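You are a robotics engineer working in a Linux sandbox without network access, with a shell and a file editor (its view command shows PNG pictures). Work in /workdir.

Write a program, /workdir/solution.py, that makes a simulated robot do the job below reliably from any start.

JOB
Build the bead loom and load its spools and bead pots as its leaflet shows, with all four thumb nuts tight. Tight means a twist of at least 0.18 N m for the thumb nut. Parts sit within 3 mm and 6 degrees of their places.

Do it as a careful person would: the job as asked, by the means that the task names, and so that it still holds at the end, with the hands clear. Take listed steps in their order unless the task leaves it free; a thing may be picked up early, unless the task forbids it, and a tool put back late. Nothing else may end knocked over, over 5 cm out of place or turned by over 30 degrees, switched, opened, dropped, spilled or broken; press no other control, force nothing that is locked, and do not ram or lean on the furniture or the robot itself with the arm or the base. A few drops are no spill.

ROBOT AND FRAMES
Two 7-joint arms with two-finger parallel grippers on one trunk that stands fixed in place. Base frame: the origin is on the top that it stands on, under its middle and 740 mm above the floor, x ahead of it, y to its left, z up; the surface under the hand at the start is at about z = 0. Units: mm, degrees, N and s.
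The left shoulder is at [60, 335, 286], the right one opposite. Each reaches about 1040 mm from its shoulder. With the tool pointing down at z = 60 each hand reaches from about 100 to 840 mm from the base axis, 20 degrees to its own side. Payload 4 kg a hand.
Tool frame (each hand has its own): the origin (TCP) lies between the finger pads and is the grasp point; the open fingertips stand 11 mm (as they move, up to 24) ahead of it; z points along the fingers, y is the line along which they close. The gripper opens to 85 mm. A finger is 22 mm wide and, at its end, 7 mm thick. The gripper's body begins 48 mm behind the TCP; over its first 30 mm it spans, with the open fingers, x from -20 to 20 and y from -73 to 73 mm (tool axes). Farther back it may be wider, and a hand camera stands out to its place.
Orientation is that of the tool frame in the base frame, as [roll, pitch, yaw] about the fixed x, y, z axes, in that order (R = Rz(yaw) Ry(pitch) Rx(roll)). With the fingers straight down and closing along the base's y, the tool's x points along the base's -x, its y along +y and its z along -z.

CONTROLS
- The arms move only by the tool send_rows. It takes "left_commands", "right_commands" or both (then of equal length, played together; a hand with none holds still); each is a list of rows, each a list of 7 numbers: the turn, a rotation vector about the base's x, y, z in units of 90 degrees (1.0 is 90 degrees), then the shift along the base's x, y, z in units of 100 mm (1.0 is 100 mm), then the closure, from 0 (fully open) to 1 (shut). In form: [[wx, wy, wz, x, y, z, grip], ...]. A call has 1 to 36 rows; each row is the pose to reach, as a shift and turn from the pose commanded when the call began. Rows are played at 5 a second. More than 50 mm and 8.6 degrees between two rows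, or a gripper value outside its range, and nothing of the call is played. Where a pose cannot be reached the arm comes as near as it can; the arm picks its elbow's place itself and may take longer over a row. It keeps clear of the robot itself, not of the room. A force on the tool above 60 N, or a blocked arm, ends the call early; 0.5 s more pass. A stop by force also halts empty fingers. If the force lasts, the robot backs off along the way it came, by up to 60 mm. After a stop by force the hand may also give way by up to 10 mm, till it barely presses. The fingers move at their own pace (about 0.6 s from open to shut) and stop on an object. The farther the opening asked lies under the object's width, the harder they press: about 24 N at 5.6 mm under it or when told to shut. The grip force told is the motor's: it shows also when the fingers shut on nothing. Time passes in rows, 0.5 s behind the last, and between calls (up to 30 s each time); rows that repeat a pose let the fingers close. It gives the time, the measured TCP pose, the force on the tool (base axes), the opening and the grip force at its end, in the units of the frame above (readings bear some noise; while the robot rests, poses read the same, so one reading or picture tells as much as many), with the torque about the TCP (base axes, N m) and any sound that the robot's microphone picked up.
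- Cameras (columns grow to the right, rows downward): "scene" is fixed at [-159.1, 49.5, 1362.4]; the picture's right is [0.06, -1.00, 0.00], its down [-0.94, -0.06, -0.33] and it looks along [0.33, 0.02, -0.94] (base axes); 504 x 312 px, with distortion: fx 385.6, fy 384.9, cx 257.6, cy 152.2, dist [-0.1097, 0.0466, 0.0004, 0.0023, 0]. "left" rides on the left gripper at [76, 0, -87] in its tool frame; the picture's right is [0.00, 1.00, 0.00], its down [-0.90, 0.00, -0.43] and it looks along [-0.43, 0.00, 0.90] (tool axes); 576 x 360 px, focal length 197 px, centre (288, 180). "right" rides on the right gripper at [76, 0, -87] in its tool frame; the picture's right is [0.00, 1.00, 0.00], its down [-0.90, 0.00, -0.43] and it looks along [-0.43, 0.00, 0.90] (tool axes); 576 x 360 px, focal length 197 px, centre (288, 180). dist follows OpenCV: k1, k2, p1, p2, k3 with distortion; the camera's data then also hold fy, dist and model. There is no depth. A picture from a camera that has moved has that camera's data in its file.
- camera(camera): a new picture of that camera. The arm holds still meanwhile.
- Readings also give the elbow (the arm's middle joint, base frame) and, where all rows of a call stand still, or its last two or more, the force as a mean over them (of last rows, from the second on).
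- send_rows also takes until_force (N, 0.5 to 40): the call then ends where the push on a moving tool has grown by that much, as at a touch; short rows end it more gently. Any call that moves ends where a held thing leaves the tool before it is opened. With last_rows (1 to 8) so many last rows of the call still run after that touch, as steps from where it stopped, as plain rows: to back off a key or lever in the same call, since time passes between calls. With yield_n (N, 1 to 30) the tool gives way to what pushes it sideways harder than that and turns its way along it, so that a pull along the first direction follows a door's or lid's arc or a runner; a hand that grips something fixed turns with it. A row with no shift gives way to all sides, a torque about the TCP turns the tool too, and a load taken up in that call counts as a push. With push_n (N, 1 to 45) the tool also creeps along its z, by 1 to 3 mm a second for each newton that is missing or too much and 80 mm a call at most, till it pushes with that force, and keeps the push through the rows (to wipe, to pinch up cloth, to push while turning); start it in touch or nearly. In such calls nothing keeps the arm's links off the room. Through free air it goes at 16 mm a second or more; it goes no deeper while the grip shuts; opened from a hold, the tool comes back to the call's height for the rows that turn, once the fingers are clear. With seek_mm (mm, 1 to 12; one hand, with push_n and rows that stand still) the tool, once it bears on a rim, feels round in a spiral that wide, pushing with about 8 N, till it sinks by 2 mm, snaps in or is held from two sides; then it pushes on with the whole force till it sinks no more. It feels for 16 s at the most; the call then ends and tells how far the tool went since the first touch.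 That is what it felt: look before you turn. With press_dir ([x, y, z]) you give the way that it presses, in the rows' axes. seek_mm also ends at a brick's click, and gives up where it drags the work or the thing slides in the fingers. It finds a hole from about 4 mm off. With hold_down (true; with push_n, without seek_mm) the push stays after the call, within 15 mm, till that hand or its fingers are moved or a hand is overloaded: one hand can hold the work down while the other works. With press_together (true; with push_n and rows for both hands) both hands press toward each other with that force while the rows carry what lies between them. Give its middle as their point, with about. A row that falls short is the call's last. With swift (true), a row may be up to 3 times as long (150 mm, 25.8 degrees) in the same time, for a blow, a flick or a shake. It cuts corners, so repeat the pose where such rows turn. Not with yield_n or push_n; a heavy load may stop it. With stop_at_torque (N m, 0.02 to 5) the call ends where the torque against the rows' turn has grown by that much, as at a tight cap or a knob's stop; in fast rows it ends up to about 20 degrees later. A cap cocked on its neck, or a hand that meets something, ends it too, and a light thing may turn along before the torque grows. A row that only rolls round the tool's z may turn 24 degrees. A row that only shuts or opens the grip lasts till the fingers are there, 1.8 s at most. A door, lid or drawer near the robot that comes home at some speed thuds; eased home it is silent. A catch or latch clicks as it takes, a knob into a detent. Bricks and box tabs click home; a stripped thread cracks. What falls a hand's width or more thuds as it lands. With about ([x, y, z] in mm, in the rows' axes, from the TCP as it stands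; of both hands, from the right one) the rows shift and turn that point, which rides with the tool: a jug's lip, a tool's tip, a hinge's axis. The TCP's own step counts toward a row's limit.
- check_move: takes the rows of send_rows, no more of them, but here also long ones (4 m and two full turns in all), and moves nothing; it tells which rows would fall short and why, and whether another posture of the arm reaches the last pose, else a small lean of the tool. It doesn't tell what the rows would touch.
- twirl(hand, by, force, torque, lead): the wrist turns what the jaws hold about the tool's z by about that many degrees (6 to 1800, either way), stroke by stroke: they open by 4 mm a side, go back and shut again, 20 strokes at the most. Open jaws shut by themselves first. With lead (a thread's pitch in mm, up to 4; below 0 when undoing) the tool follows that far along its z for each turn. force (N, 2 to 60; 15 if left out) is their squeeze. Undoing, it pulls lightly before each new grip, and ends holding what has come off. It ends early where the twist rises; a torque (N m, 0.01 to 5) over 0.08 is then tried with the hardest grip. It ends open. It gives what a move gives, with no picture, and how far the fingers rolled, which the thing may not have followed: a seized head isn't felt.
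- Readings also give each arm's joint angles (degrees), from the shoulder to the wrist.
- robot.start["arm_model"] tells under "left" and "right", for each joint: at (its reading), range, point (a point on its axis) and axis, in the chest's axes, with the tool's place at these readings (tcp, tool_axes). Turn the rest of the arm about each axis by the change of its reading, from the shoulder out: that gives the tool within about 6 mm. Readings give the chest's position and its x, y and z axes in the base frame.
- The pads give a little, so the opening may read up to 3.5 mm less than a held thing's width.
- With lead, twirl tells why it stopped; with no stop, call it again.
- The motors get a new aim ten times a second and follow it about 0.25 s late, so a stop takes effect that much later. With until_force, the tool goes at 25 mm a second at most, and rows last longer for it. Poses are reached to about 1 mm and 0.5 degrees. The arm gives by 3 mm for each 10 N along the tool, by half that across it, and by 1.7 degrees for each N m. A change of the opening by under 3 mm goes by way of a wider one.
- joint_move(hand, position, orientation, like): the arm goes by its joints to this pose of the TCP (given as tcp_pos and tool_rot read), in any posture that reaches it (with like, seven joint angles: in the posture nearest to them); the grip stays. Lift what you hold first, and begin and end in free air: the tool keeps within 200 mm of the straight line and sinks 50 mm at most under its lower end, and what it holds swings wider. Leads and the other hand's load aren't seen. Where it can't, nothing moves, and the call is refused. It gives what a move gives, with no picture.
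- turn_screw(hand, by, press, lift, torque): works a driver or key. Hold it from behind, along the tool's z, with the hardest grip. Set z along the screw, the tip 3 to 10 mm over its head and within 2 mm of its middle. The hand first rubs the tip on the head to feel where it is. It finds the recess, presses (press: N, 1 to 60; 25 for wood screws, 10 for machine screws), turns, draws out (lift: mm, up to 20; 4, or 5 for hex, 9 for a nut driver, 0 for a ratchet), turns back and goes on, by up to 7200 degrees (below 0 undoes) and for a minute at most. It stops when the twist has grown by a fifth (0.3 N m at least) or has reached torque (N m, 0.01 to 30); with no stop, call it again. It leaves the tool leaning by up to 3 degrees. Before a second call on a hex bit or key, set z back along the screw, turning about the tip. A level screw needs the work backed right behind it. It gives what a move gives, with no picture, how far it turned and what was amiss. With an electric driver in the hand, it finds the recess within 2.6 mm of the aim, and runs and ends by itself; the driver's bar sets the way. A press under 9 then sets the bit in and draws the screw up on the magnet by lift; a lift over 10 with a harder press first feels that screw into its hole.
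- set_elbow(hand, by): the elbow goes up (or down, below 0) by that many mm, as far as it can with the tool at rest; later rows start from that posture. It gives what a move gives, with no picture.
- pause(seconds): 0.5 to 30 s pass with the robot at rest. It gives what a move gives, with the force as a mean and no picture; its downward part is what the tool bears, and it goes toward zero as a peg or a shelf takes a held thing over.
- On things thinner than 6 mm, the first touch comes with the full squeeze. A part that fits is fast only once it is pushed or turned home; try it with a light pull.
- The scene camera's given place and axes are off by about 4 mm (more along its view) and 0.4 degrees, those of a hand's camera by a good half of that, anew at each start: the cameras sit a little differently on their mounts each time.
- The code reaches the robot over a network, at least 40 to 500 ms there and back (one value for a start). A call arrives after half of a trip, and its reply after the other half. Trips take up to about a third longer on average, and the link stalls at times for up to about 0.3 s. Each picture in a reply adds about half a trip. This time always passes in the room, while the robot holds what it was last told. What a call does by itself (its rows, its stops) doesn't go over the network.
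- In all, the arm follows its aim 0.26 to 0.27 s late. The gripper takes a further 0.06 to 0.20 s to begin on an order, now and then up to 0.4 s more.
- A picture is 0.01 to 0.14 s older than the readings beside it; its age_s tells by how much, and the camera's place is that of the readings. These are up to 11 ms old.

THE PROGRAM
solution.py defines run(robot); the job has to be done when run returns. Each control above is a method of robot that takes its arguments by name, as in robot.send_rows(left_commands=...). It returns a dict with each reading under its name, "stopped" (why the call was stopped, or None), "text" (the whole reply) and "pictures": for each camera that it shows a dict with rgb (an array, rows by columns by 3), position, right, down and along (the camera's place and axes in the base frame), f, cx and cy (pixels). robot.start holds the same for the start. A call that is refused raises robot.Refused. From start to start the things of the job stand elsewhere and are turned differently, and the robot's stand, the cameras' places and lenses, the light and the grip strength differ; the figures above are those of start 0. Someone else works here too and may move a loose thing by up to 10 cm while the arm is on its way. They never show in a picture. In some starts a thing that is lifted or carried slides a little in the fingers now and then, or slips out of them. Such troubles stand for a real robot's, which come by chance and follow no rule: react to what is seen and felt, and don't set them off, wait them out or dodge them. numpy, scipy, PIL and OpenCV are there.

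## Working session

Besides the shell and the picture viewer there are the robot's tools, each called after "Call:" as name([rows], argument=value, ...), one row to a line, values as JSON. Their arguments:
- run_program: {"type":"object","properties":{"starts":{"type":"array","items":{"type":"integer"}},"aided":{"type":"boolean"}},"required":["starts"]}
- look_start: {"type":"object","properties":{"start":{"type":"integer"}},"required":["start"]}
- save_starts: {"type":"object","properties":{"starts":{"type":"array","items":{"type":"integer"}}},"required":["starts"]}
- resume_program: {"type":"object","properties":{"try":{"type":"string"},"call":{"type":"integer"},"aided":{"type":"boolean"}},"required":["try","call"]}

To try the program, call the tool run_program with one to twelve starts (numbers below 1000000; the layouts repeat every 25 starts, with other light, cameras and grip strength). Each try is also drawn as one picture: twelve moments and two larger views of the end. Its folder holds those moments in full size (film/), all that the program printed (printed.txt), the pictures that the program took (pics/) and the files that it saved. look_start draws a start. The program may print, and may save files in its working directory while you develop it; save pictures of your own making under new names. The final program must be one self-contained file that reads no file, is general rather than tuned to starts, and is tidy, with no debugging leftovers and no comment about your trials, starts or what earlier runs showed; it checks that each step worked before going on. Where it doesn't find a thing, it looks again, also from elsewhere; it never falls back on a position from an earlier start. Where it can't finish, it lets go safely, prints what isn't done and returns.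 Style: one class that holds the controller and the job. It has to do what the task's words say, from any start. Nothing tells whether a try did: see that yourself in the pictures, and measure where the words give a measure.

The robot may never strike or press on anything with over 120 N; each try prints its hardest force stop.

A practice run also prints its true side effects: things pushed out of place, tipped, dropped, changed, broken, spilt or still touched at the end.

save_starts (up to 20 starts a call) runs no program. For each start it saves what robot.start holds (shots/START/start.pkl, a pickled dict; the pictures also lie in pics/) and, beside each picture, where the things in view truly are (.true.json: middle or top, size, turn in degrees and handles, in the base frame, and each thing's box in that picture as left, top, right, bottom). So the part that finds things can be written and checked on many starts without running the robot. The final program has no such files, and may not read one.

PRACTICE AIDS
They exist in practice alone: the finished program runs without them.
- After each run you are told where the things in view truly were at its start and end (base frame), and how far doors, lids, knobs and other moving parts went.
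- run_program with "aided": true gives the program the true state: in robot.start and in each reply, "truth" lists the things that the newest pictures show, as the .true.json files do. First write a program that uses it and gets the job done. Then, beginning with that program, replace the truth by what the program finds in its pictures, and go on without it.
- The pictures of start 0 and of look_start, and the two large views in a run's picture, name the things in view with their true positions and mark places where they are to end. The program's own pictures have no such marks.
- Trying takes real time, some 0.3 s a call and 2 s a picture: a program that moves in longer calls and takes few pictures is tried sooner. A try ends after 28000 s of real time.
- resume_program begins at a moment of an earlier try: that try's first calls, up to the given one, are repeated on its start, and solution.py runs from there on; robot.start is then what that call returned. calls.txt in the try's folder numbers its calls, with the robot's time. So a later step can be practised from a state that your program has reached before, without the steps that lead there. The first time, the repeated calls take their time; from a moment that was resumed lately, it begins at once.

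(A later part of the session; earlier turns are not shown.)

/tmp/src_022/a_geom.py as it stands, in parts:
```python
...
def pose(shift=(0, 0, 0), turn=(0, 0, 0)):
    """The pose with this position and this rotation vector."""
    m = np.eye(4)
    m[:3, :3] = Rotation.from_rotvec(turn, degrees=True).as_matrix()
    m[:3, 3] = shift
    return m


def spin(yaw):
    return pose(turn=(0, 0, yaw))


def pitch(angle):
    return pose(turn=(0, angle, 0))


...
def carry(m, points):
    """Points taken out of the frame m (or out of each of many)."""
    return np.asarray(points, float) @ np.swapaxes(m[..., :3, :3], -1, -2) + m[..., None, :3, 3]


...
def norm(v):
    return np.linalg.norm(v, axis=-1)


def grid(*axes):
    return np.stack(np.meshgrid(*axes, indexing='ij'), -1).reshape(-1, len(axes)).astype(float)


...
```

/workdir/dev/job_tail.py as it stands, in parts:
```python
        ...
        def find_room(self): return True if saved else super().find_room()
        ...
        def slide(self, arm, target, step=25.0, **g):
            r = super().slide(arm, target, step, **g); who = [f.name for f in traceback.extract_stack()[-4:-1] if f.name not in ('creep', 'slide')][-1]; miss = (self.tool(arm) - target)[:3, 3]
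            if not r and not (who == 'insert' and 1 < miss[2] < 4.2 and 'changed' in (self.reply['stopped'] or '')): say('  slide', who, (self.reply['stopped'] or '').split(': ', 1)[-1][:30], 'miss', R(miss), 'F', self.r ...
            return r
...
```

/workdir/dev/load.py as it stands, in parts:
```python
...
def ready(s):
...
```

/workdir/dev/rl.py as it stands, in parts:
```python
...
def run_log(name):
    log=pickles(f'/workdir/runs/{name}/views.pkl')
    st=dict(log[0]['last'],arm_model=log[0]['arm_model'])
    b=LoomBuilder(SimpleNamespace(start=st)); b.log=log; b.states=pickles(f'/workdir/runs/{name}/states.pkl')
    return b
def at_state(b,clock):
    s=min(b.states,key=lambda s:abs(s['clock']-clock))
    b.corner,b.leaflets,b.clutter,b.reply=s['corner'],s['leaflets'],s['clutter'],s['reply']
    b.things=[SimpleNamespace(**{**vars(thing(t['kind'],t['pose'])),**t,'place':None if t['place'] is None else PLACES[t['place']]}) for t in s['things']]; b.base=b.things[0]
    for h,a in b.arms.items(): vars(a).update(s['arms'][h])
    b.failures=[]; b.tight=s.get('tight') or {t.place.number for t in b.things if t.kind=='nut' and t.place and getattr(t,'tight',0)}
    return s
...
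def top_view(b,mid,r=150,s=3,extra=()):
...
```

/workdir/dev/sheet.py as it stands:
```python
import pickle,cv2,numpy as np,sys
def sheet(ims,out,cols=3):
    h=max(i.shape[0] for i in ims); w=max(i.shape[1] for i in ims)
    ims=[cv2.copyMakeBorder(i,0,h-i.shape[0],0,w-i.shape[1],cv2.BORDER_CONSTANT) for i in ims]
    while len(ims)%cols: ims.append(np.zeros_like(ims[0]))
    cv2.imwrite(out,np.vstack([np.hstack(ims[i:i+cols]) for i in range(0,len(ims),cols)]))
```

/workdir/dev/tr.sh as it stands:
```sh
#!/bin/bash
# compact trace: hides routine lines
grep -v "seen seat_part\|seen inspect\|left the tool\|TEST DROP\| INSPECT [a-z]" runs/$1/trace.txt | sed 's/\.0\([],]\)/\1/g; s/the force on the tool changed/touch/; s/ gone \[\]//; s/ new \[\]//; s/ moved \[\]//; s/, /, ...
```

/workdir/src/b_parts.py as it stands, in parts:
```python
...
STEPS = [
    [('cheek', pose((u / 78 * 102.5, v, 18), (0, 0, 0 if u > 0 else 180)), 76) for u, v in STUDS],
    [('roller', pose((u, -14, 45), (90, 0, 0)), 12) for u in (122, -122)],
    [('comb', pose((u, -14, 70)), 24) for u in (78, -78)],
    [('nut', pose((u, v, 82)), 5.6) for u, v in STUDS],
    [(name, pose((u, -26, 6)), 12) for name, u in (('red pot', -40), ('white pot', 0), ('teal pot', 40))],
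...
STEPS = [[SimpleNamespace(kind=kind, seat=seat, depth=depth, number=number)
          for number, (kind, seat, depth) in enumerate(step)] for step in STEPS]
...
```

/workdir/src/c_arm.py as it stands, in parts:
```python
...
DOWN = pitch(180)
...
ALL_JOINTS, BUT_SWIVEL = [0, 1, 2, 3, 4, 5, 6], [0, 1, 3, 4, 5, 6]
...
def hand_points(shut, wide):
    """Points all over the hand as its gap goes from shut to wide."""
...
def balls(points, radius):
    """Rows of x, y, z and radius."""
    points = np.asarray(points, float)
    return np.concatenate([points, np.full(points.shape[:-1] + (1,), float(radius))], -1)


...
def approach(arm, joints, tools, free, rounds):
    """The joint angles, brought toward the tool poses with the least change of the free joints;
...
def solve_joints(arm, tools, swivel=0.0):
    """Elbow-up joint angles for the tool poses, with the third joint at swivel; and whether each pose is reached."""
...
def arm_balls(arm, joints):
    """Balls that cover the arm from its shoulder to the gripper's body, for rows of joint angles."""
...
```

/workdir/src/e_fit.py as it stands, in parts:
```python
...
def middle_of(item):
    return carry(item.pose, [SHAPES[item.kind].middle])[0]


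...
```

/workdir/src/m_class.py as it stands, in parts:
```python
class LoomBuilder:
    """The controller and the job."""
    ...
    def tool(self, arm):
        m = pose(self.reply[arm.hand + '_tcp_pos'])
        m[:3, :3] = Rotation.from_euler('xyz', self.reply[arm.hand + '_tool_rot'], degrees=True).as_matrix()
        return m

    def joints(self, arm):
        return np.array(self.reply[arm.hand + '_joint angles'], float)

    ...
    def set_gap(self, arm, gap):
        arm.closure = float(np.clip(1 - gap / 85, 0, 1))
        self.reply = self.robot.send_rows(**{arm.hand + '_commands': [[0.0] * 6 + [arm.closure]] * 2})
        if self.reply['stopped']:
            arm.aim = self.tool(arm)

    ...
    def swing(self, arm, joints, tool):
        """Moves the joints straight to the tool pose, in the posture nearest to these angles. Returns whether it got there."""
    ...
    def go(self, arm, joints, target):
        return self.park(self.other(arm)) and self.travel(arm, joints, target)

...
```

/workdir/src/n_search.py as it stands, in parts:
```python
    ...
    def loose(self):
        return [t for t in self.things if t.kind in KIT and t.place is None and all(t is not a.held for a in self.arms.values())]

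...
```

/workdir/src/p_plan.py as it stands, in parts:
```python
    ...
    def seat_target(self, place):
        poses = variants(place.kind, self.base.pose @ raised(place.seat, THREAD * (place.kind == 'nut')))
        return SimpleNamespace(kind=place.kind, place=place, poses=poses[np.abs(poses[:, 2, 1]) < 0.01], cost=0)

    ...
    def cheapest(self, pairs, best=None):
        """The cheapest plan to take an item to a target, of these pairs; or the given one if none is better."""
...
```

```bash
cd /workdir && ls runs | tr '\n' ' ' && ls runs/024_start15 && head -c 1500 runs/024_start15/calls.txt && echo && grep -h REFUSED runs/*/trace.txt | cut -d' ' -f2- | sed 's/\.0\([],]\)/\1/g' | sort | uniq -c | sort -rn | cut -c1-330 | head -40; tail -25 src/r_job.py
```

```text
003_start1 004_start0 005_start1 006_start1 007_start1 008_start1 009_start1 010_start1 011_start1 012_start1 013_start1 014_start1 015_start0 015_start1 016_start25 016_start26 016_start27 016_start28 016_start29 016_start30 016_start31 016_start32 016_start33 016_start34 016_start35 016_start36 017_start37 017_start38 017_start39 017_start40 017_start41 017_start42 017_start43 017_start44 017_start45 017_start46 017_start47 017_start48 018_start49 019_start3 020_start5 020_start6 021_start6 022_start0 022_start1 022_start14 022_start2 022_start3 022_start4 022_start6 022_start7 022_start8 022_start9 023_start1 024_start10 024_start11 024_start12 024_start13 024_start15 024_start16 024_start17 024_start18 024_start19 024_start20 calls.txt
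film
film.png
pics
printed.txt
solution.py
states.pkl
trace.txt
views.pkl
1 3.6 s joint_move
2 5.8 s joint_move
3 6.0 s camera
4 7.5 s joint_move
5 7.7 s camera
6 9.5 s joint_move
7 9.7 s camera
8 12.3 s joint_move
9 15.2 s joint_move
10 18.6 s joint_move
11 21.9 s joint_move
12 22.1 s camera
13 27.3 s joint_move
14 27.5 s camera
15 32.0 s joint_move
16 32.2 s camera
17 37.6 s joint_move
18 37.8 s camera
19 40.4 s joint_move
20 42.7 s joint_move
21 42.9 s camera
22 46.4 s joint_move
23 46.6 s camera
24 50.1 s joint_move
25 50.3 s camera
26 53.8 s joint_move
27 53.9 s camera
28 56.1 s joint_move
29 56.4 s camera
30 60.4 s joint_move
31 60.6 s camera
32 64.2 s joint_move
33 67.7 s joint_move
34 67.8 s camera
35 72.4 s joint_move
36 72.6 s camera
37 82.6 s joint_move
38 82.8 s camera
39 88.8 s joint_move
40 89.1 s camera
41 93.1 s joint_move
42 93.3 s camera
43 101.5 s joint_move
44 101.8 s camera
45 103.8 s joint_move
46 104.2 s camera
47 106.0 s joint_move
48 106.2 s camera
49 109.8 s joint_move
50 112.7 s joint_move
51 116.6 s joint_move
52 116.8 s camera
53 118.5 s joint_move
54 118.7 s camera
55 123.1 s joint_move
56 123.3 s camera
57 159.8 s joint_move
58 160.0 s check_move
59 161.5 s send_rows
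60 165.4 s send_rows
61 165.6 s camera
62 168.8 s send_rows
63 169.9 s send_rows
64 171.0 s send_rows
65 172.6 s send_rows
66 174.3 s send_rows
67 176.4 s send_rows
68 177.7 s send_rows
69 179.2 s send_rows
70 182.3 s joint_move
71 184.1 s send_rows
72 184.3 s camera
73 186.0 s joint_move
74 186.4 s camera
75 188.9 s joint_move
76 189.1 s camera
77 190.8 
      5   REFUSED it found no way there; nothing moved [79, 422, 158] [-21, 26, 30, 135, 4, 64, 20]
      5   REFUSED it found no way there; nothing moved [79, 422, 158] [-21, 26, 30, 135, 4, 64, -160]
      4   REFUSED it found no way there; nothing moved [53, 422, 158] [-158, 27, -30, 135, -4, 63, 159]
      2   REFUSED it found no way there; nothing moved [53, 422, 158] [-158, 27, -30, 135, -4, 63, -21]
      1   REFUSED it found no way there; nothing moved [419, 347, 176] [-29, 51, -30, 78, 2, 97, 149]
      1   REFUSED it found no way there; nothing moved [411, 354, 176] [-30, 37, 0, 99, -30, 80, 150]
      1   REFUSED it found no way there; nothing moved [388, 9, 159] [71, 56, 0, 75, 41, 96, -145]
      1   REFUSED it found no way there; nothing moved [294, 46, 159] [73, 54, 0, 80, 28, 100, -157]
      1   REFUSED it found no way there; nothing moved [176, 136, 318] [76, -0, 0, 123, 5, 12, -6]
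      1   REFUSED it found no way there; nothing moved [174, 378, 160] [76, 56, 0, 45, -11, 68, 47]
      1   REFUSED it found no way there; nothing moved [174, 378, 160] [76, 56, 0, 45, -11, 68, -133]
      1   REFUSED it found no way there; nothing moved [140, 135, 158] [72, 22, 0, 139, -152, 28, -12]
            elif plan := self.plan(places):
                self.carry_out(plan)
            elif not any(self.find_again(kind, middle_of(self.base)) for kind in {place.kind for place in places}):
                break
        return False

    def build(self):
        """Does the job as far as it can be done, and returns what is left."""
        if not self.find_room() or not self.find_kit():
            return ["the loom's base wasn't found"]
        self.views = []
        all(self.do_step(step) for step in STEPS)
        return ([f'a {place.kind} is not in its place' for step in STEPS for place in self.open_places(step)]
                + ['a thumb nut is not tight' for _ in self.slack_nuts()])

    def finish(self):
        """Lets go of anything still held, close above whatever is under it, and stands the arms up."""
        for arm in self.arms.values():
            if arm.held:
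                self.creep(arm, raised(arm.aim, 1 - lowest(self.tool(arm), corners(self.carried_boxes(arm)))), force=3)
                self.set_gap(arm, arm.held.width + 12)
                arm.held = None
            if self.corner is not None:
                self.rise(arm)
                self.park(arm)
```

```bash
cd /workdir && grep -h -A1 REFUSED runs/*/trace.txt | grep -v '^--' | sed 's/\.0\([],]\)/\1/g; s/it found no way there; nothing moved//' | cut -d' ' -f2- | paste - - | sort | uniq -c | cut -c1-260; grep -h CANNOT runs/*/trace.txt | cut -c1-260 | head -20; cat dev/load.py
```

```text
      1   REFUSED  [140, 135, 158] [72, 22, 0, 139, -152, 28, -12]	  TRAVEL FAILED right [46, 15, -2, 95, 1, 70, 136] [72, 22, 0, 139, -152, 28, -12]  way True
      1   REFUSED  [174, 378, 160] [76, 56, 0, 45, -11, 68, -133]	  TRAVEL FAILED right [78, 58, 1, 43, -7, 56, -165] [76, 56, 0, 45, -11, 68, -133]  way True
      1   REFUSED  [174, 378, 160] [76, 56, 0, 45, -11, 68, 47]	  TRAVEL FAILED right [78, 58, 1, 43, -7, 56, -165] [76, 56, 0, 45, -11, 68, 47]  way True
      1   REFUSED  [176, 136, 318] [76, -0, 0, 123, 5, 12, -6]	  TRAVEL FAILED right [50, 24, -32, 134, 148, 24, 35] [76, 23, 0, 139, -2, -26, 1]  way True
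      1   REFUSED  [294, 46, 159] [73, 54, 0, 80, 28, 100, -157]	  TRAVEL FAILED left [8, 19, -1, 114, 32, 50, 123] [73, 54, 0, 80, 28, 100, -157]  way True
      1   REFUSED  [388, 9, 159] [71, 56, 0, 75, 41, 96, -145]	  TRAVEL FAILED left [8, 19, -1, 114, 32, 50, 123] [71, 56, 0, 75, 41, 96, -145]  way True
      1   REFUSED  [411, 354, 176] [-30, 37, 0, 99, -30, 80, 150]	  TRAVEL FAILED left [-75, 19, -0, 138, -79, 44, -33] [-30, 37, 0, 99, -30, 80, 150]  way True
      1   REFUSED  [419, 347, 176] [-29, 51, -30, 78, 2, 97, 149]	  TRAVEL FAILED left [-75, 19, -0, 138, -79, 44, -33] [-29, 51, -30, 78, 2, 97, 149]  way True
      2   REFUSED  [53, 422, 158] [-158, 27, -30, 135, -4, 63, -21]	  TRAVEL FAILED left [-152, -20, 3, 120, 1, 80, -24] [-158, 27, -30, 135, -4, 63, -21]  way True
      2   REFUSED  [53, 422, 158] [-158, 27, -30, 135, -4, 63, 159]	  TRAVEL FAILED left [-149, -20, 5, 120, 2, 80, 155] [-158, 27, -30, 135, -4, 63, 159]  way True
      1   REFUSED  [53, 422, 158] [-158, 27, -30, 135, -4, 63, 159]	  TRAVEL FAILED left [-149, -20, 6, 120, 2, 80, 155] [-158, 27, -30, 135, -4, 63, 159]  way True
      1   REFUSED  [53, 422, 158] [-158, 27, -30, 135, -4, 63, 159]	  TRAVEL FAILED left [-150, -20, 5, 120, 2, 80, 155] [-158, 27, -30, 135, -4, 63, 159]  way True
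      1   REFUSED  [79, 422, 158] [-21, 26, 30, 135, 4, 64, -160]	  TRAVEL FAILED left [-2, -20, -1, 120, -0, 80, -35] [-21, 26, 30, 135, 4, 64, -160]  way True
      1   REFUSED  [79, 422, 158] [-21, 26, 30, 135, 4, 64, -160]	  TRAVEL FAILED left [-45, -20, -0, 120, 0, 80, -92] [-21, 26, 30, 135, 4, 64, -160]  way True
      2   REFUSED  [79, 422, 158] [-21, 26, 30, 135, 4, 64, -160]	  TRAVEL FAILED left [-46, -20, -1, 120, -0, 80, -35] [-21, 26, 30, 135, 4, 64, -160]  way True
      1   REFUSED  [79, 422, 158] [-21, 26, 30, 135, 4, 64, -160]	  TRAVEL FAILED left [18, 47, -0, 93, -15, 98, -11] [-21, 26, 30, 135, 4, 64, -160]  way True
      1   REFUSED  [79, 422, 158] [-21, 26, 30, 135, 4, 64, 20]	  TRAVEL FAILED left [-0, -5, -0, 95, -0, 55, 26] [-21, 26, 30, 135, 4, 64, 20]  way True
      1   REFUSED  [79, 422, 158] [-21, 26, 30, 135, 4, 64, 20]	  TRAVEL FAILED left [-2, -20, -1, 120, -0, 80, -35] [-21, 26, 30, 135, 4, 64, 20]  way True
      1   REFUSED  [79, 422, 158] [-21, 26, 30, 135, 4, 64, 20]	  TRAVEL FAILED left [-46, -20, -1, 120, -0, 80, 88] [-21, 26, 30, 135, 4, 64, 20]  way True
      1   REFUSED  [79, 422, 158] [-21, 26, 30, 135, 4, 64, 20]	  TRAVEL FAILED left [-47, -20, -1, 120, -0, 80, 88] [-21, 26, 30, 135, 4, 64, 20]  way True
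      1   REFUSED  [79, 422, 158] [-21, 26, 30, 135, 4, 64, 20]	  TRAVEL FAILED left [-47, -20, -1, 120, -0, 80, 89] [-21, 26, 30, 135, 4, 64, 20]  way True
import pickle,glob,time,json,sys
sys.path.insert(0,'/workdir/dev')
from sheet import sheet
exec(''.join(open(f).read() for f in sorted(glob.glob('/workdir/src/[a-y]_*.py'))))
np.set_printoptions(precision=2,suppress=True,linewidth=170)
KIND={'loom base':'base','loom cheek':'cheek','warp roller':'roller','comb bar':'comb','spool pin':'pin','blue thread spool':'blue spool','yellow thread spool':'yellow spool','red bead pot':'red pot','white bead pot':'white pot','teal bead pot':'teal pot','thumb nut':'nut','peg strip':'rack'}
def load(s):
    d=pickle.load(open(f'/workdir/data/{s}.pkl','rb'))
    b=LoomBuilder(SimpleNamespace(start=d['start'])); b.find_room(); b.start_views=b.views; b.views=[]
    for l in d['log']:
        b.reply=l['last']; v=b.make_view(b.arms[l['hand']],l['pic']); v.raw=l['pic']['rgb']; b.views.append(v)
    b.truth=[t for t in d['things'] if t['name'] in KIND]
    return b
def true_pose(t):
    k=KIND[t['name']]; m=pose(t['centre'],(0,0,t['yaw']))
    if k=='roller': return m@pose(turn=(90,0,0))
    m[2,3]=max(t['foot_top_z'][0],0); return m
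def show(im,g=0.75): return (255*(np.clip(im,0,255)/255.)**g).astype('u1')[...,::-1].copy()
def crop(item,v,size=240,others=(),reach=1.5,pad=10,dots=True,g=0.75):
    px,_=project(v.camera,carry(item.pose,SHAPES[item.kind].cloud)); c=(px.max(0)+px.min(0))/2; s=size/((px.max(0)-px.min(0)).max()+pad)
    A=np.array([[s,0,size/2-s*c[0]],[0,s,size/2-s*c[1]]]); rgb=v.rgb if hasattr(v,'rgb') else np.exp(v.light+getattr(v,'balance',0))-10
    im=show(cv2.warpAffine(rgb.astype('f4'),A,(size,size),flags=cv2.INTER_CUBIC),g)
    m=match_edges(item,v,others,reach)
    if m and dots:
        for u,w,o in zip(project(v.camera,m.points)[0],m.strength,m.offset): cv2.circle(im,tuple(np.round(A@[*u,1]).astype(int)),1,(0,255,0) if w>0.3 and abs(o)<0.6 else (0,0,255),-1)
    return im
def mount_err(arm):
    e=inverse(MOUNT)@arm.mount; return np.r_[e[:3,3],turn_between(np.eye(4),e)]
def pose_err(a,b):
    return np.r_[middle_of(a)-middle_of(b),turn_between(b.pose,a.pose)]
def ready(s):
    b=load(s); F=pickle.load(open(f'/workdir/data/found{s}.pkl','rb'))
    for h,a in b.arms.items():
        a.mount=F['mounts'][h]; a.calibrated=True
        a.tint=mat_tint([v for v in b.views+b.start_views if v.arm is a],b.corner,a.tint)
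    for v in b.views: b.aim_view(v)
    b.things=F['things']; b.odd=F['odd']; b.base=b.things[0]
    for t in b.things: t.moves=0; t.place=None; t.misses=0
    return b
```

```bash
cd /workdir && bash dev/tr.sh 024_start15 150 | head -50; ls runs/024_start15/pics | head -5; python3 - <<'E'
exec(open('/workdir/dev/rl.py').read())
for s in range(25):
    b=ready(s)
    near=[(t.kind,np.round(middle_of(t)).tolist(),round(min(norm(middle_of(t)[:2]-(60,335)),norm(middle_of(t)[:2]-(60,-335))))) for t in b.things if min(norm(middle_of(t)[:2]-(60,335)),norm(middle_of(t)[:2]-(60,-335)))<135 or norm(middle_of(t)[:2])<150]
    print(s,b.corner,near)
E
```

```text
123 kit True [460. 560.] 26 {} ['left','right'] cpu 39 wall 264
179   DROPPED cheek at [137,-19,185] had gap 16.3 in pick_up
191   SEARCH [148,-20] 57 views 25-28 new ['cheek[139,-26,26]t0 0.70']
298 PLAN cheek[20,156,26]t0 right c9=g2+2+4 t0/0 gap33 seat[-102,-54] 7s
352   slide insert touch  miss [0,-0,13.2] F [0.4,-1.1,-0.5] gap 16.0
360 PLAN cheek[73,498,26]t0 left c20=g1+10+1 t25/15 gap44 STAGE 22s
426   slide set_down touch  miss [0.3,0.6,1.1] F [0.7,-0.4,0.3] gap 15.8
446   SEARCH [410,59] 28 views 43-46 moved ['cheek[410,59,26]t0>cheek[411,60,26]t0']
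533   base True [0.2,-1.2] -0.08
533   SEARCH [325,-7] 44 views 55-57 gone ['roller[321,-7,12]t0'] new ['roller[249,-10,12]t0 0.77']
533   PICK FAILED
560   DROPPED roller at [271,459,159] had gap 20.0 in pick_up
578   SEARCH [268,458] 60 views 59-63 new ['roller[266,478,12]t0 0.64']
694   DROPPED comb at [206,-5,157] had gap 20.0 in pick_up
701   SEARCH [208,-3] 58 views 76-78 new ['comb[206,-6,9]t0 0.85']
816   DROPPED nut at [419,534,166] had gap 25.7 in pick_up
826   SEARCH [411,515] 39 views 91-94 new ['nut[423,540,12]t57 0.62']
878 PLAN nut[66,414,8]t0 left c14=g1+7+6 t45/45 gap43 seat[78,-54] 11s
898   REFUSED it found no way there; nothing moved [79,422,158] [-21,26,30,135,4,64,20]
898   TRAVEL FAILED left [-0,-5,-0,95,-0,55,26] [-21,26,30,135,4,64,20]  way True
898   PICK FAILED
898 PLAN nut[423,540,12]t57 left c14=g1+3+9 t13/60 gap43 seat[78,-54] 11s
963 PLAN nut[66,414,8]t0 left c13=g1+7+6 t45/45 gap43 seat[-78,26] 8s
963   REFUSED it found no way there; nothing moved [79,422,158] [-21,26,30,135,4,64,-160]
963   TRAVEL FAILED left [18,47,-0,93,-15,98,-11] [-21,26,30,135,4,64,-160]  way True
963   PICK FAILED
963 PLAN nut[66,414,8]t0 left c14=g1+7+6 t45/45 gap43 seat[-78,26] 8s
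989   REFUSED it found no way there; nothing moved [53,422,158] [-158,27,-30,135,-4,63,159]
989   TRAVEL FAILED left [-149,-20,5,120,2,80,155] [-158,27,-30,135,-4,63,159]  way True
989   PICK FAILED
989 PLAN nut[116,548,8]t0 left c14=g1+7+5 t45/45 gap43 seat[-78,26] 8s
1050 PLAN nut[66,414,8]t0 left c14=g1+7+6 t45/45 gap43 seat[-78,-54] 5s
1067   REFUSED it found no way there; nothing moved [53,422,158] [-158,27,-30,135,-4,63,-21]
1067   TRAVEL FAILED left [-152,-20,3,120,1,80,-24] [-158,27,-30,135,-4,63,-21]  way True
1067   PICK FAILED
1067 PLAN nut[66,414,8]t0 left c19=g1+13+5 t45/45 gap43 seat[-78,-54] 10s
1067   TRAVEL FAILED left [-152,-20,3,120,1,80,-24] [-21,26,30,135,4,64,20]  way False
1067   PICK FAILED
1067 PLAN nut[66,414,8]t0 left c19=g1+13+5 t45/45 gap43 seat[-78,-54] 10s
1067   REFUSED it found no way there; nothing moved [53,422,158] [-158,27,-30,135,-4,63,-21]
1067   TRAVEL FAILED left [-152,-20,3,120,1,80,-24] [-158,27,-30,135,-4,63,-21]  way True
1067   PICK FAILED
1067 PLAN nut[66,414,8]t0 left c21=g1+13+7 t45/45 gap43 seat[-78,-54] 11s
1106   REFUSED it found no way there; nothing moved [79,422,158] [-21,26,30,135,4,64,-160]
1106   TRAVEL FAILED left [-45,-20,-0,120,0,80,-92] [-21,26,30,135,4,64,-160]  way True
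1106   PICK FAILED
1106 PLAN nut[66,414,8]t0 left c21=g1+14+6 t45/45 gap43 seat[-78,-54] 11s
1106   TRAVEL FAILED left [-45,-20,-0,120,0,80,-92] [-158,27,-30,135,-4,63,159]  way False
1106   PICK FAILED
1106 PLAN nut[66,414,8]t0 left c37=g1+31+5 t45/45 gap43 seat[-78,-54] 20s
000_left.json
000_left.png
000_right.json
000_right.png
000_scene.json
0 [516. 408.] [('cheek', [93.0, 85.0, 26.0], 252), ('nut', [156.0, 248.0, 8.0], 130)]
1 [512. 508.] [('comb', [108.0, 23.0, 10.0], 316), ('nut', [133.0, 370.0, 8.0], 81), ('nut', [124.0, 245.0, 8.0], 110)]
2 [510. 808.] [('nut', [115.0, 254.0, 8.0], 98)]
3 [510. 460.] [('cheek', [64.0, 75.0, 26.0], 260), ('pin', [147.0, 341.0, 31.0], 88), ('nut', [154.0, 279.0, 8.0], 109)]
4 [510. 412.] [('cheek', [83.0, 233.0, 26.0], 104), ('pin', [142.0, 230.0, 31.0], 134)]
5 [508. 612.] [('cheek', [41.0, 467.0, 26.0], 134), ('nut', [168.0, 291.0, 8.0], 117)]
6 [508. 710.] [('nut', [128.0, 401.0, 8.0], 95), ('nut', [137.0, 285.0, 8.0], 92), ('nut', [171.0, 352.0, 8.0], 112)]
7 [458. 658.] [('rack', [167.0, 355.0, 10.0], 109), ('cheek', [141.0, 50.0, 26.0], 296), ('pin', [-11.0, 388.0, 31.0], 89), ('nut', [120.0, 237.0, 8.0], 115)]
8 [458. 414.] [('cheek', [48.0, 221.0, 26.0], 115), ('cheek', [10.0, -141.0, 26.0], 201), ('pin', [91.0, 117.0, 31.0], 220), ('nut', [75.0, 46.0, 8.0], 290), ('nut', [174.0, 265.0, 8.0], 134), ('nut', [144.0, 30.0, 11.0], 316)]
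9 [510. 710.] [('pin', [108.0, 451.0, 31.0], 126), ('nut', [157.0, 290.0, 8.0], 107), ('nut', [145.0, 233.0, 8.0], 133)]
10 [456. 412.] [('cheek', [104.0, 29.0, 26.0], 309), ('nut', [63.0, 135.0, 8.0], 200), ('nut', [62.0, -56.0, 8.0], 279)]
11 [510. 610.] [('cheek', [139.0, 407.0, 26.0], 107), ('cheek', [121.0, 18.0, 26.0], 322)]
12 [506. 514.] [('comb', [59.0, 109.0, 9.0], 226), ('nut', [160.0, 377.0, 8.0], 109)]
13 [506. 710.] [('nut', [158.0, 264.0, 8.0], 121)]
14 [508. 410.] [('cheek', [85.0, -63.0, 26.0], 273), ('pin', [157.0, 353.0, 31.0], 99), ('pin', [139.0, 48.0, 31.0], 297)]
15 [458. 556.] [('rack', [167.0, 255.0, 10.0], 134), ('cheek', [138.0, -20.0, 26.0], 324), ('pin', [62.0, 255.0, 31.0], 80), ('nut', [66.0, 414.0, 8.0], 79), ('nut', [125.0, 244.0, 8.0], 112)]
16 [512. 710.] [('cheek', [139.0, 255.0, 26.0], 112), ('nut', [170.0, 382.0, 8.0], 120)]
17 [458. 508.] [('cheek', [112.0, 455.0, 26.0], 131), ('cheek', [107.0, -52.0, 26.0], 287), ('pin', [32.0, 124.0, 31.0], 213), ('nut', [58.0, 215.0, 8.0], 120), ('nut', [128.0, 280.0, 8.0], 87)]
18 [510. 812.] [('cheek', [170.0, 312.0, 26.0], 112), ('nut', [110.0, 435.0, 8.0], 112), ('pin', [152.0, 252.0, 31.0], 124)]
19 [510. 706.] [('cheek', [145.0, 416.0, 26.0], 117), ('nut', [142.0, 296.0, 8.0], 91)]
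20 [508. 710.] [('pin', [122.0, 398.0, 31.0], 89)]
21 [510. 410.] [('cheek', [138.0, 231.0, 26.0], 130), ('cheek', [100.0, -24.0, 26.0], 313), ('cheek', [78.0, -120.0, 26.0], 215)]
22 [460. 660.] [('nut', [162.0, 295.0, 22.0], 109)]
23 [508. 412.] [('cheek', [190.0, 359.0, 26.0], 132), ('pin', [95.0, 12.0, 31.0], 325), ('nut', [110.0, -38.0, 8.0], 301)]
24 [508. 410.] [('roller', [113.0, -1.0, 12.0], 338), ('nut', [176.0, 318.0, 8.0], 117)]
```

```bash
cd /workdir && bash dev/tr.sh 024_start15 150 | tail -22; grep -rn "check_move" dev/*.py | head -3; grep -h -m3 -i "fall short" runs/0*/printed.txt | head -5 | cut -c1-400; cat dev/build.sh
```

```text
1364 PLAN nut[66,414,8]t0 left c111=g1+103+7 t45/45 gap43 seat[-78,-54] 21s
1396   REFUSED it found no way there; nothing moved [53,422,158] [-158,27,-30,135,-4,63,159]
1396   TRAVEL FAILED left [-149,-20,5,120,2,80,155] [-158,27,-30,135,-4,63,159]  way True
1396   PICK FAILED
1396 PLAN nut[66,414,8]t0 left c163=g1+157+6 t45/45 gap43 seat[-78,-54] 21s
1424   REFUSED it found no way there; nothing moved [79,422,158] [-21,26,30,135,4,64,20]
1424   TRAVEL FAILED left [-46,-20,-1,120,-0,80,88] [-21,26,30,135,4,64,20]  way True
1424   PICK FAILED
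1424 STEP FAILED nut
1449   DROPPED teal pot at [424,216,178] had gap 28.5 in pick_up
1465   SEARCH [378,214] 38 views 108-113 new ['teal pot[404,204,15]t0 0.53']
1481   seen pick_up 114 0.47=0.67x0.49 n72 [-0,0.2] 0.0
1561 PLAN white pot[224,575,16]t0 left c18=g1+6+3 t31/30 gap45 STAGE 5s
1610   slide set_down touch  miss [-0.8,-0.4,3.7] F [0,0.3,-0.1] gap 27.9
1624   SEARCH [350,18] 28 views 124-126 moved ['white pot[349,18,17]t0>white pot[350,19,15]t0']
1705   DROPPED pin at [178,424,186] had gap 6.2 in pick_up
1743   SEARCH [179,426] 57 views 135-141 new ['pin[175,433,31]t0 0.68']
1791 PLAN pin[61,255,31]t0 right c8=g1+3+4 t30/30 gap23 seat[28,50] 1s
1877   SEARCH [364,221] 29 views 153-157
1907   DROPPED blue spool at [423,159,171] had gap 26.7 in pick_up
1935   SEARCH [378,161] 38 views 159-165 new ['blue spool[423,159,18]t0 0.71']
2027 LEFT ['a nut is not in its place']
dev/e8.py:15:        o=robot.check_move(**{arm.hand+'_commands':rows})
dev/job_tail.py:46:            if not r: say('  CANNOT SLIDE', self.robot.check_move(**self.rows_to(arm, target, 25))['text'][:200])
90 [124, 245, 190] right hand would fall short: row 1 (row 1: the arm would meet the other arm; short by 9.0 mm and 1.0 degrees; no clear posture reaches the last pose from here; it does with the tool turned by [0.0, 15.0, 0.0] degrees about the base axes)
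90 [124, 245, 28] right hand would fall short: row 1 (row 1: the arm would meet the other arm; short by 8.0 mm and 1.0 degrees; another posture of the arm reaches the last pose)
0 [124, 245, 190] right hand would fall short: row 1 (row 1: the arm would meet the robot's body; short by 290.0 mm and 14.0 degrees; no clear posture reaches the last pose from here; it does with the tool turned by [0.0, 15.0, 0.0] degrees about the base axes)
right (60, 335) -50 25 cam up 47.0 | right hand would fall short: row 28, 29, 30, 31, 32, 33, 34, 35 (row 28: the arm would meet the robot's body; short by 3.0 mm and 0.0 degrees; no clear posture reaches the last pose from here; it does with the tool turned by [11.0, 10.0, 0.0] degrees about the base axes)
left (0, 0) 35 0 cam up 87.0 | left hand would fall short: row 29, 30, 31, 32, 33, 34, 35 (row 29: the arm would meet the robot's body; short by 5.0 mm and 0.0 degrees; no clear posture reaches the last pose from here; it does with the tool turned by [-9.0, 12.0, 0.0] degrees about the base axes)
#!/bin/bash
# usage: build.sh tail.py
cat /workdir/src/[a-y]_*.py "$1" > /workdir/solution.py
python3 -m py_compile /workdir/solution.py && wc -l /workdir/solution.py
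```

```bash
cd /workdir && cat dev/e8.py; cat > /tmp/q.py <<'E'
exec(open('/workdir/dev/w6.py').read())
b=run_log('024_start15'); at_state(b,878); print(b.corner)
nut=[t for t in b.loose() if t.kind=='nut' and middle_of(t)[0]<80][0]
arm=b.arms['left']
p=b.cheapest([(nut,b.seat_target(STEPS[3][1]))]); w=p.take
print(w.tool,w.top,w.joints,w.gap)
col=balls(grid([60],[335],range(0,310,5)),0)
for T in (w.tool,w.top):
    P=carry(T,hand_points(w.gap,w.gap)); d=norm(P[:,:2]-(60,335)); print('hand',d.min(),P[d.argmin()],hand_points(w.gap,w.gap)[d.argmin()])
L=arm_balls(arm,w.joints)[0]; print(np.c_[L,norm(L[:,:2]-(60,335))])
cv2.imwrite('/workdir/v/a.png',top_view(b,middle_of(nut),r=260,s=2,extra=np.vstack([carry(w.tool,hand_points(w.gap,w.gap)),L[:,:3]])))
E
python3 /tmp/q.py
```

```text
def run(robot):
    np.set_printoptions(precision=1,suppress=True,linewidth=200)
    b=LoomBuilder(robot); b.find_room(); L,R=b.arms['left'],b.arms['right']; print(b.corner)
    def goto(arm,T,sw=0):
        q,ok=solve_joints(arm,T[None],sw)
        r=ok[0] and b.go(arm,q[0],T)
        if not r: print('cannot',arm.hand,T[:3,3],ok)
        return r
    for arm,c,az,tilt in [(L,(60,335),0,45),(L,(60,335),0,56),(L,(60,335),-50,56),(R,(60,335),-50,45),(R,(60,335),-50,56),(R,(60,335),-50,25),(L,(0,0),35,0),(L,(0,0),35,30),(L,(0,0),35,56),(L,(0,0),0,45),(R,(0,0),-40,45)]:
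        F=pose((*c,0),(0,0,az)); O=pitch(tilt)@spin(180)@DOWN
        T=lambda d,z: F@pose((d,0,z))@O
        if not goto(arm,T(200,230)): continue
        ds=np.arange(150,45,-3.); rows=[[0,0,0,*map(float,(T(d,25)-arm.aim)[:3,3]/100),0.55] for d in ds]
        o=robot.check_move(**{arm.hand+'_commands':rows})
        print(arm.hand,c,az,tilt,'cam up',(T(0,0)@MOUNT)[2,3].round(),'|',' '.join(l for l in o['text'].split('\n') if not l.startswith(('left_','right_','chest','clock')))[:330])
    y=b.corner[1]
    for gap,lean in ((28,0),(28,20),(85,0)):
        T=pose((380,y-90,170),(lean,0,0))@DOWN; goto(L,T); b.set_gap(L,gap)
        s=b.slide(L,pose((0,110,0))@T,step=4,until_force=2.5); print(gap,lean,s,b.tool(L)[:3,3],b.reply['left_wrist_force'],b.reply['left_wrist_torque']); b.slide(L,T)
    comb=[t for t in robot.start['truth'] if t['name']=='comb bar']; print([(t['centre'],t['yaw']) for t in comb])
    T=pose((263.4,102.6,37.8),(0,0,91.9))@DOWN
    goto(L,raised(T,140)); b.set_gap(L,16); print(b.slide(L,T,until_force=5),b.tool(L)[:3,3]); b.snap(L)
    b.set_gap(L,0); print('gap',b.gap(L),b.reply['left_grasp_force']); print(b.slide(L,raised(T,30)),b.gap(L)); b.snap(L)
    print(b.slide(L,raised(T,-2),until_force=4),b.tool(L)[:3,3]); b.set_gap(L,16); b.slide(L,raised(T,60))
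    b.set_gap(L,0); print('top',b.slide(L,raised(T,-3),step=3,until_force=4),b.tool(L)[:3,3]-(0,0,fingertip(0)))
    print(b.slide(L,raised(T,60)))
022_start4 True ['cheek 89>90 l c39=g5+3+0 t1/0 2s', 'cheek 90>0 l c39=g5+12+6 t45/45 0s', 'cheek 0>seat l c4=g1+1+3 t0/0 5s']
022_start7 True ['teal pot 90>0 r c32=g6+12+5 t47/45 4s', 'teal pot 0>seat l c3=g1+1+1 t15/15 2s']
022_start7 False ['pin 79>0 r c34=g7+9+10 t18/60 4s', 'pin 0>seat l c1=g0+1+1 t0/0 0s', 'NONE 5s']
[460. 560.]
[[  0.61   0.5   -0.61  78.65]
 [  0.35  -0.87  -0.35 421.69]
 [ -0.71   0.    -0.71  27.89]
 [  0.     0.     0.     1.  ]] [[  0.61   0.5   -0.61  78.65]
 [  0.35  -0.87  -0.35 421.69]
 [ -0.71   0.    -0.71 157.89]
 [  0.     0.     0.     1.  ]] [-21.29  26.1   30.   134.83   4.19  64.41  20.37] 42.7
hand 50.51073615652878 [ 79.15 381.74  24.33] [-11.3   34.85  16.33]
hand 50.51073615652878 [ 79.15 381.74 154.33] [-11.3   34.85  16.33]
[[ 77.6  342.56 327.54  54.    19.16]
 [ 97.02 350.23 369.37  54.    40.03]
 [116.44 357.91 411.21  54.    60.91]
 [135.85 365.58 453.04  54.    81.79]
 [155.27 373.25 494.88  54.   102.66]
 [174.69 380.93 536.71  54.   123.54]
 [194.11 388.6  578.55  54.   144.42]
 [213.52 396.28 620.38  54.   165.3 ]
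 [232.94 403.95 662.22  54.   186.18]
 [237.96 422.13 621.44  48.   198.14]
 [242.98 440.3  580.67  48.   211.12]
 [248.   458.48 539.89  48.   224.92]
 [253.02 476.65 499.12  48.   239.42]
 [258.04 494.82 458.34  48.   254.49]
 [263.06 513.   417.57  48.   270.03]
 [268.08 531.17 376.79  48.   285.97]
 [252.39 522.1  358.65  42.   268.37]
 [236.7  513.02 340.51  42.   250.83]
 [221.02 503.95 322.37  42.   233.39]
 [205.33 494.87 304.23  42.   216.05]
 [189.64 485.8  286.09  42.   198.86]
 [173.95 476.72 267.95  42.   181.85]
 [158.26 467.65 249.81  42.   165.08]
 [232.94 403.95 662.22  76.   186.18]]
```

View /workdir/v/a.png

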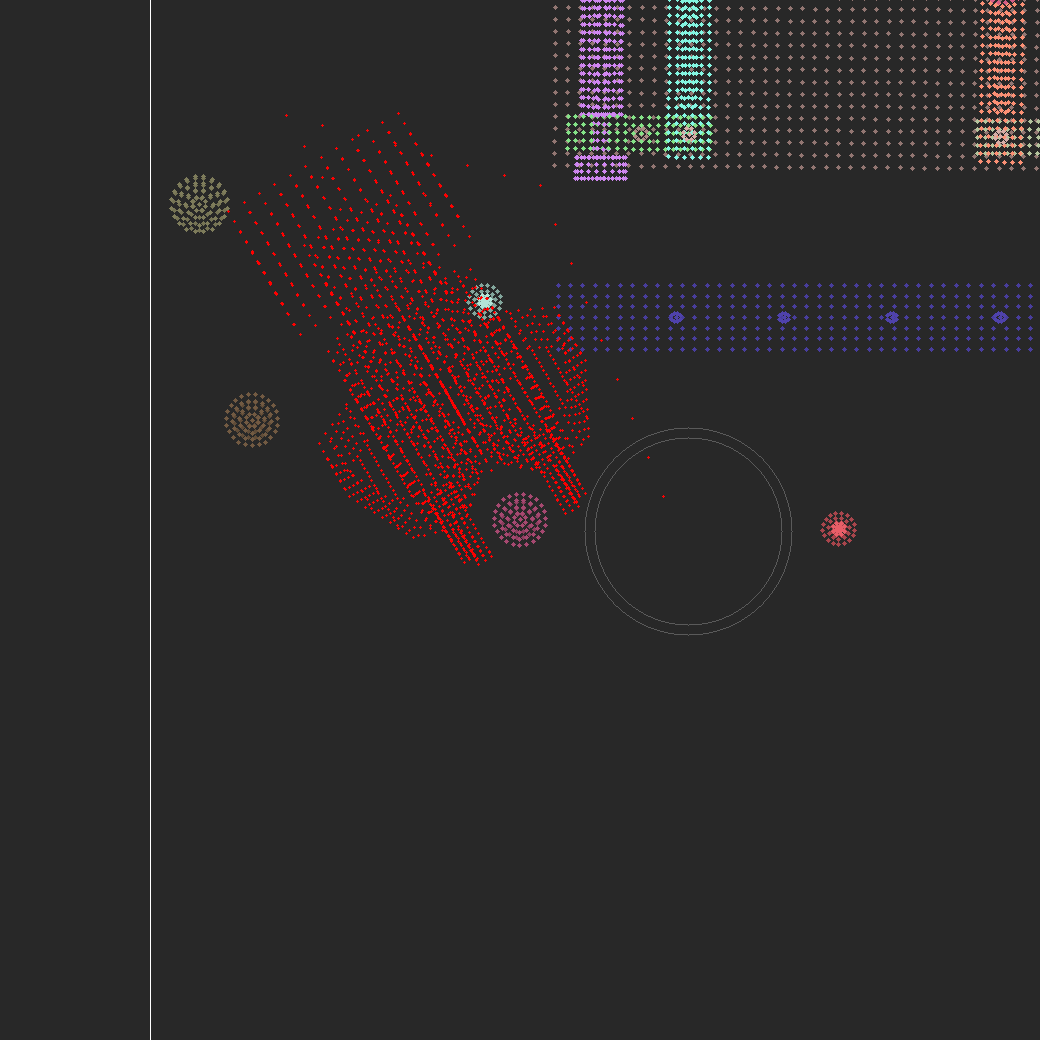

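```bash
cd /workdir && cat > dev/e10.py <<'E'

def run(robot):
    np.set_printoptions(precision=1,suppress=True,linewidth=200)
    b=LoomBuilder(robot); b.find_room(); L,R=b.arms['left'],b.arms['right']; print(b.corner)
    def goto(arm,T,sw=0):
        q,ok=solve_joints(arm,T[None],sw)
        r=ok[0] and b.go(arm,q[0],T)
        if not r: print('cannot',arm.hand,T[:3,3],ok)
        return r
    def dist(arm,T,gap,c):
        H=hand_points(gap,gap); P=carry(T,H); d=norm(P[:,:2]-c)+1000*(P[:,2]>330)*(c[1]!=0)
        q,ok=approach(arm,b.joints(arm),T[None],ALL_JOINTS,6); A=arm_balls(arm,q)[0]; S=b.stand[norm(b.stand[:,:2]-c)<1]
        g=(norm(A[:,None,:3]-S[:,:3])-A[:,None,3]-S[:,3]).min(1); k=12+g[12:].argmin()
        return f'hand {d.min():.1f} at {H[d.argmin()]} z{P[d.argmin(),2]:.0f} link {k} {g[k]:.0f} q{q[0].round()}'
    C=np.array([60.,335])
    # arm, centre, azimuth of the TCP, azimuth of the lean, lean, roll, gap, z, swivel
    for arm,c,az,laz,lean,roll,gap,z,sw in [(L,C,78,30,45,180,43,158,30),(L,C,78,30,45,180,33,158,30),(L,C,78,30,45,180,33,90,30),(L,C,78,30,58,180,33,120,30),(L,C,0,0,45,180,43,158,0),(L,C,0,0,45,180,85,158,0),(L,C,-30,-30,25,90,43,158,0),
                                   (L,C,-40,-40,30,0,43,170,0),(R,C,20,-40,10,90,43,160,0),(R,C,-50,-50,25,180,43,158,0),(R,C,-90,-90,0,90,43,158,0),(L,np.zeros(2),45,45,0,90,43,158,0),(L,np.zeros(2),45,45,20,180,43,158,0),(R,np.zeros(2),-30,-30,20,180,43,158,0)]:
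        T=lambda d: pose((*c,0),(0,0,az))@pose((d,0,z),(0,0,laz-az))@pitch(lean)@spin(roll)@DOWN
        if not any(goto(arm,T(d0),sw) for d0 in (150,175,200,230)): continue
        b.set_gap(arm,gap); d0=norm(b.tool(arm)[:2,3]-c); out=f'{arm.hand} {c} az{az}/{laz} lean{lean} roll{roll} gap{gap} z{z}:'
        ds=np.arange(min(d0,150)-1,45,-3.); rows=[[0,0,0,*map(float,(T(d)-arm.aim)[:3,3]/100),arm.closure] for d in ds]
        t=robot.check_move(**{arm.hand+'_commands':rows})['text']
        if 'fall short' in t:
            n=int(t.split('fall short: row ')[1].replace(',',' ').split()[0]); out+=f' ROWS ok to {ds[max(n-2,0)]:.0f} '+dist(arm,T(ds[max(n-2,0)]),gap,c)+' '+t.split('(row ')[1][:50]
        else: out+=' ROWS all ok'
        last=d0
        for d in np.arange(d0-4,55,-4.):
            if norm(carry(T(d),hand_points(gap,gap))[:,:2]-c).min()<(49 if c[1] else 25) and carry(T(d),hand_points(gap,gap))[norm(carry(T(d),hand_points(gap,gap))[:,:2]-c).argmin(),2]<330: out+=' (own limit)'; break
            if not b.swing(arm,b.joints(arm),T(d)): out+=' '+str(b.reply['stopped']); break
            last=d
        print(out,f'\n    JOINT ok to {last:.0f}',dist(arm,T(last),gap,c)); b.slide(arm,T(d0))
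E
bash dev/build.sh dev/e10.py
```

```text
1975 /workdir/solution.py
```

Call:
run_program(starts=[15], aided=true)

```text
start 15: the program crashed; ended at 34 s after 21 calls; force stops 0; side effects: none; picture: runs/025_start15/film.png
truly, at the start (base frame, mm): loom base middle [312.0, 251.0, 47.0], turned -90.0 degrees; loom cheek middle [388.0, 462.0, 26.0], turned 21.0 degrees; loom cheek middle [138.0, -20.0, 26.0], turned -64.0 degrees; loom cheek middle [20.0, 156.0, 26.0], turned -116.0 degrees; warp roller middle [271.0, 457.0, 12.0], turned -99.0 degrees; comb bar middle [307.0, 523.0, 10.0], turned -86.0 degrees; warp roller middle [321.0, -7.0, 12.0], turned 163.0 degrees; comb bar middle [207.0, -5.0, 10.0], turned -12.0 degrees; spool pin middle [175.0, 432.0, 31.0], turned -58.0 degrees; blue thread spool middle [423.0, 160.0, 18.0], turned -5.0 degrees; yellow thread spool middle [423.0, 289.0, 18.0], turned 115.0 degrees; red bead pot middle [437.0, -13.0, 16.0], turned 145.0 degrees; white bead pot middle [223.0, 576.0, 16.0], turned -147.0 degrees; teal bead pot middle [420.0, 220.0, 16.0], turned -105.0 degrees; thumb nut middle [416.0, 540.0, 8.0], turned -32.0 degrees; thumb nut middle [125.0, 244.0, 8.0], turned 125.0 degrees
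truly, at the end (base frame, mm): loom base middle [312.0, 251.0, 47.0], turned -90.0 degrees; loom cheek middle [388.0, 462.0, 26.0], turned 21.0 degrees; loom cheek middle [138.0, -20.0, 26.0], turned -64.0 degrees; loom cheek middle [20.0, 156.0, 26.0], turned -116.0 degrees; warp roller middle [271.0, 457.0, 12.0], turned -99.0 degrees; comb bar middle [307.0, 523.0, 10.0], turned -86.0 degrees; warp roller middle [321.0, -7.0, 12.0], turned 163.0 degrees; comb bar middle [207.0, -5.0, 10.0], turned -12.0 degrees; spool pin middle [175.0, 432.0, 31.0], turned -58.0 degrees; blue thread spool middle [423.0, 160.0, 18.0], turned -5.0 degrees; yellow thread spool middle [423.0, 289.0, 18.0], turned 115.0 degrees; red bead pot middle [437.0, -13.0, 16.0], turned 145.0 degrees; white bead pot middle [223.0, 576.0, 16.0], turned -147.0 degrees; teal bead pot middle [420.0, 220.0, 16.0], turned -105.0 degrees; thumb nut middle [416.0, 540.0, 8.0], turned -32.0 degrees; thumb nut middle [125.0, 244.0, 8.0], turned 125.0 degrees
[458. 560.]
cannot left [ 91.2 481.7 158. ] [ True]
cannot left [ 96.4 506.2 158. ] [ True]
cannot left [101.6 530.6 158. ] [ True]
cannot left [107.8 560.  158. ] [ True]
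cannot left [ 91.2 481.7 158. ] [ True]
cannot left [ 96.4 506.2 158. ] [ True]
cannot left [101.6 530.6 158. ] [ True]
cannot left [107.8 560.  158. ] [ True]
cannot left [ 91.2 481.7  90. ] [ True]
cannot left [ 96.4 506.2  90. ] [ True]
cannot left [101.6 530.6  90. ] [ True]
cannot left [107.8 560.   90. ] [ True]
cannot left [ 91.2 481.7 120. ] [ True]
cannot left [ 96.4 506.2 120. ] [ True]
cannot left [101.6 530.6 120. ] [ True]
cannot left [107.8 560.  120. ] [ True]
Traceback (most recent call last):
  File "solution.py", line 1968, in run
    n=int(t.split('fall short: row ')[1].replace(',',' ').split()[0]); out+=f' ROWS ok to {ds[max(n-2,0)]:.0f} '+dist(arm,T(ds[max(n-2,0)]),gap,c)+' '+t.split('(row ')[1][:50]
                                                                                                                 ~~~~^^^^^^^^^^^^^^^^^^^^^^^^^^^^^
  File "solution.py", line 1956, in dist
    g=(norm(A[:,None,:3]-S[:,:3])-A[:,None,3]-S[:,3]).min(1); k=12+g[12:].argmin()
ValueError: zero-size array to reduction operation minimum which has no identity
```

```bash
cd /workdir && sed -i 's/norm(b.stand\[:,:2\]-c)<1\]/norm(b.stand[:,:2]-c)<8]/; s/for d0 in (150,175,200,230))/for d0 in ((112,104) if az==78 else (150,175,200,230)))/; s/C=np.array(\[60.,335\])/C=(L.chest+L.point[0])[:2]/; s/d0-4,55,-4\./d0-3,55,-3./' dev/e10.py && bash dev/build.sh dev/e10.py
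```

```text
1975 /workdir/solution.py
```

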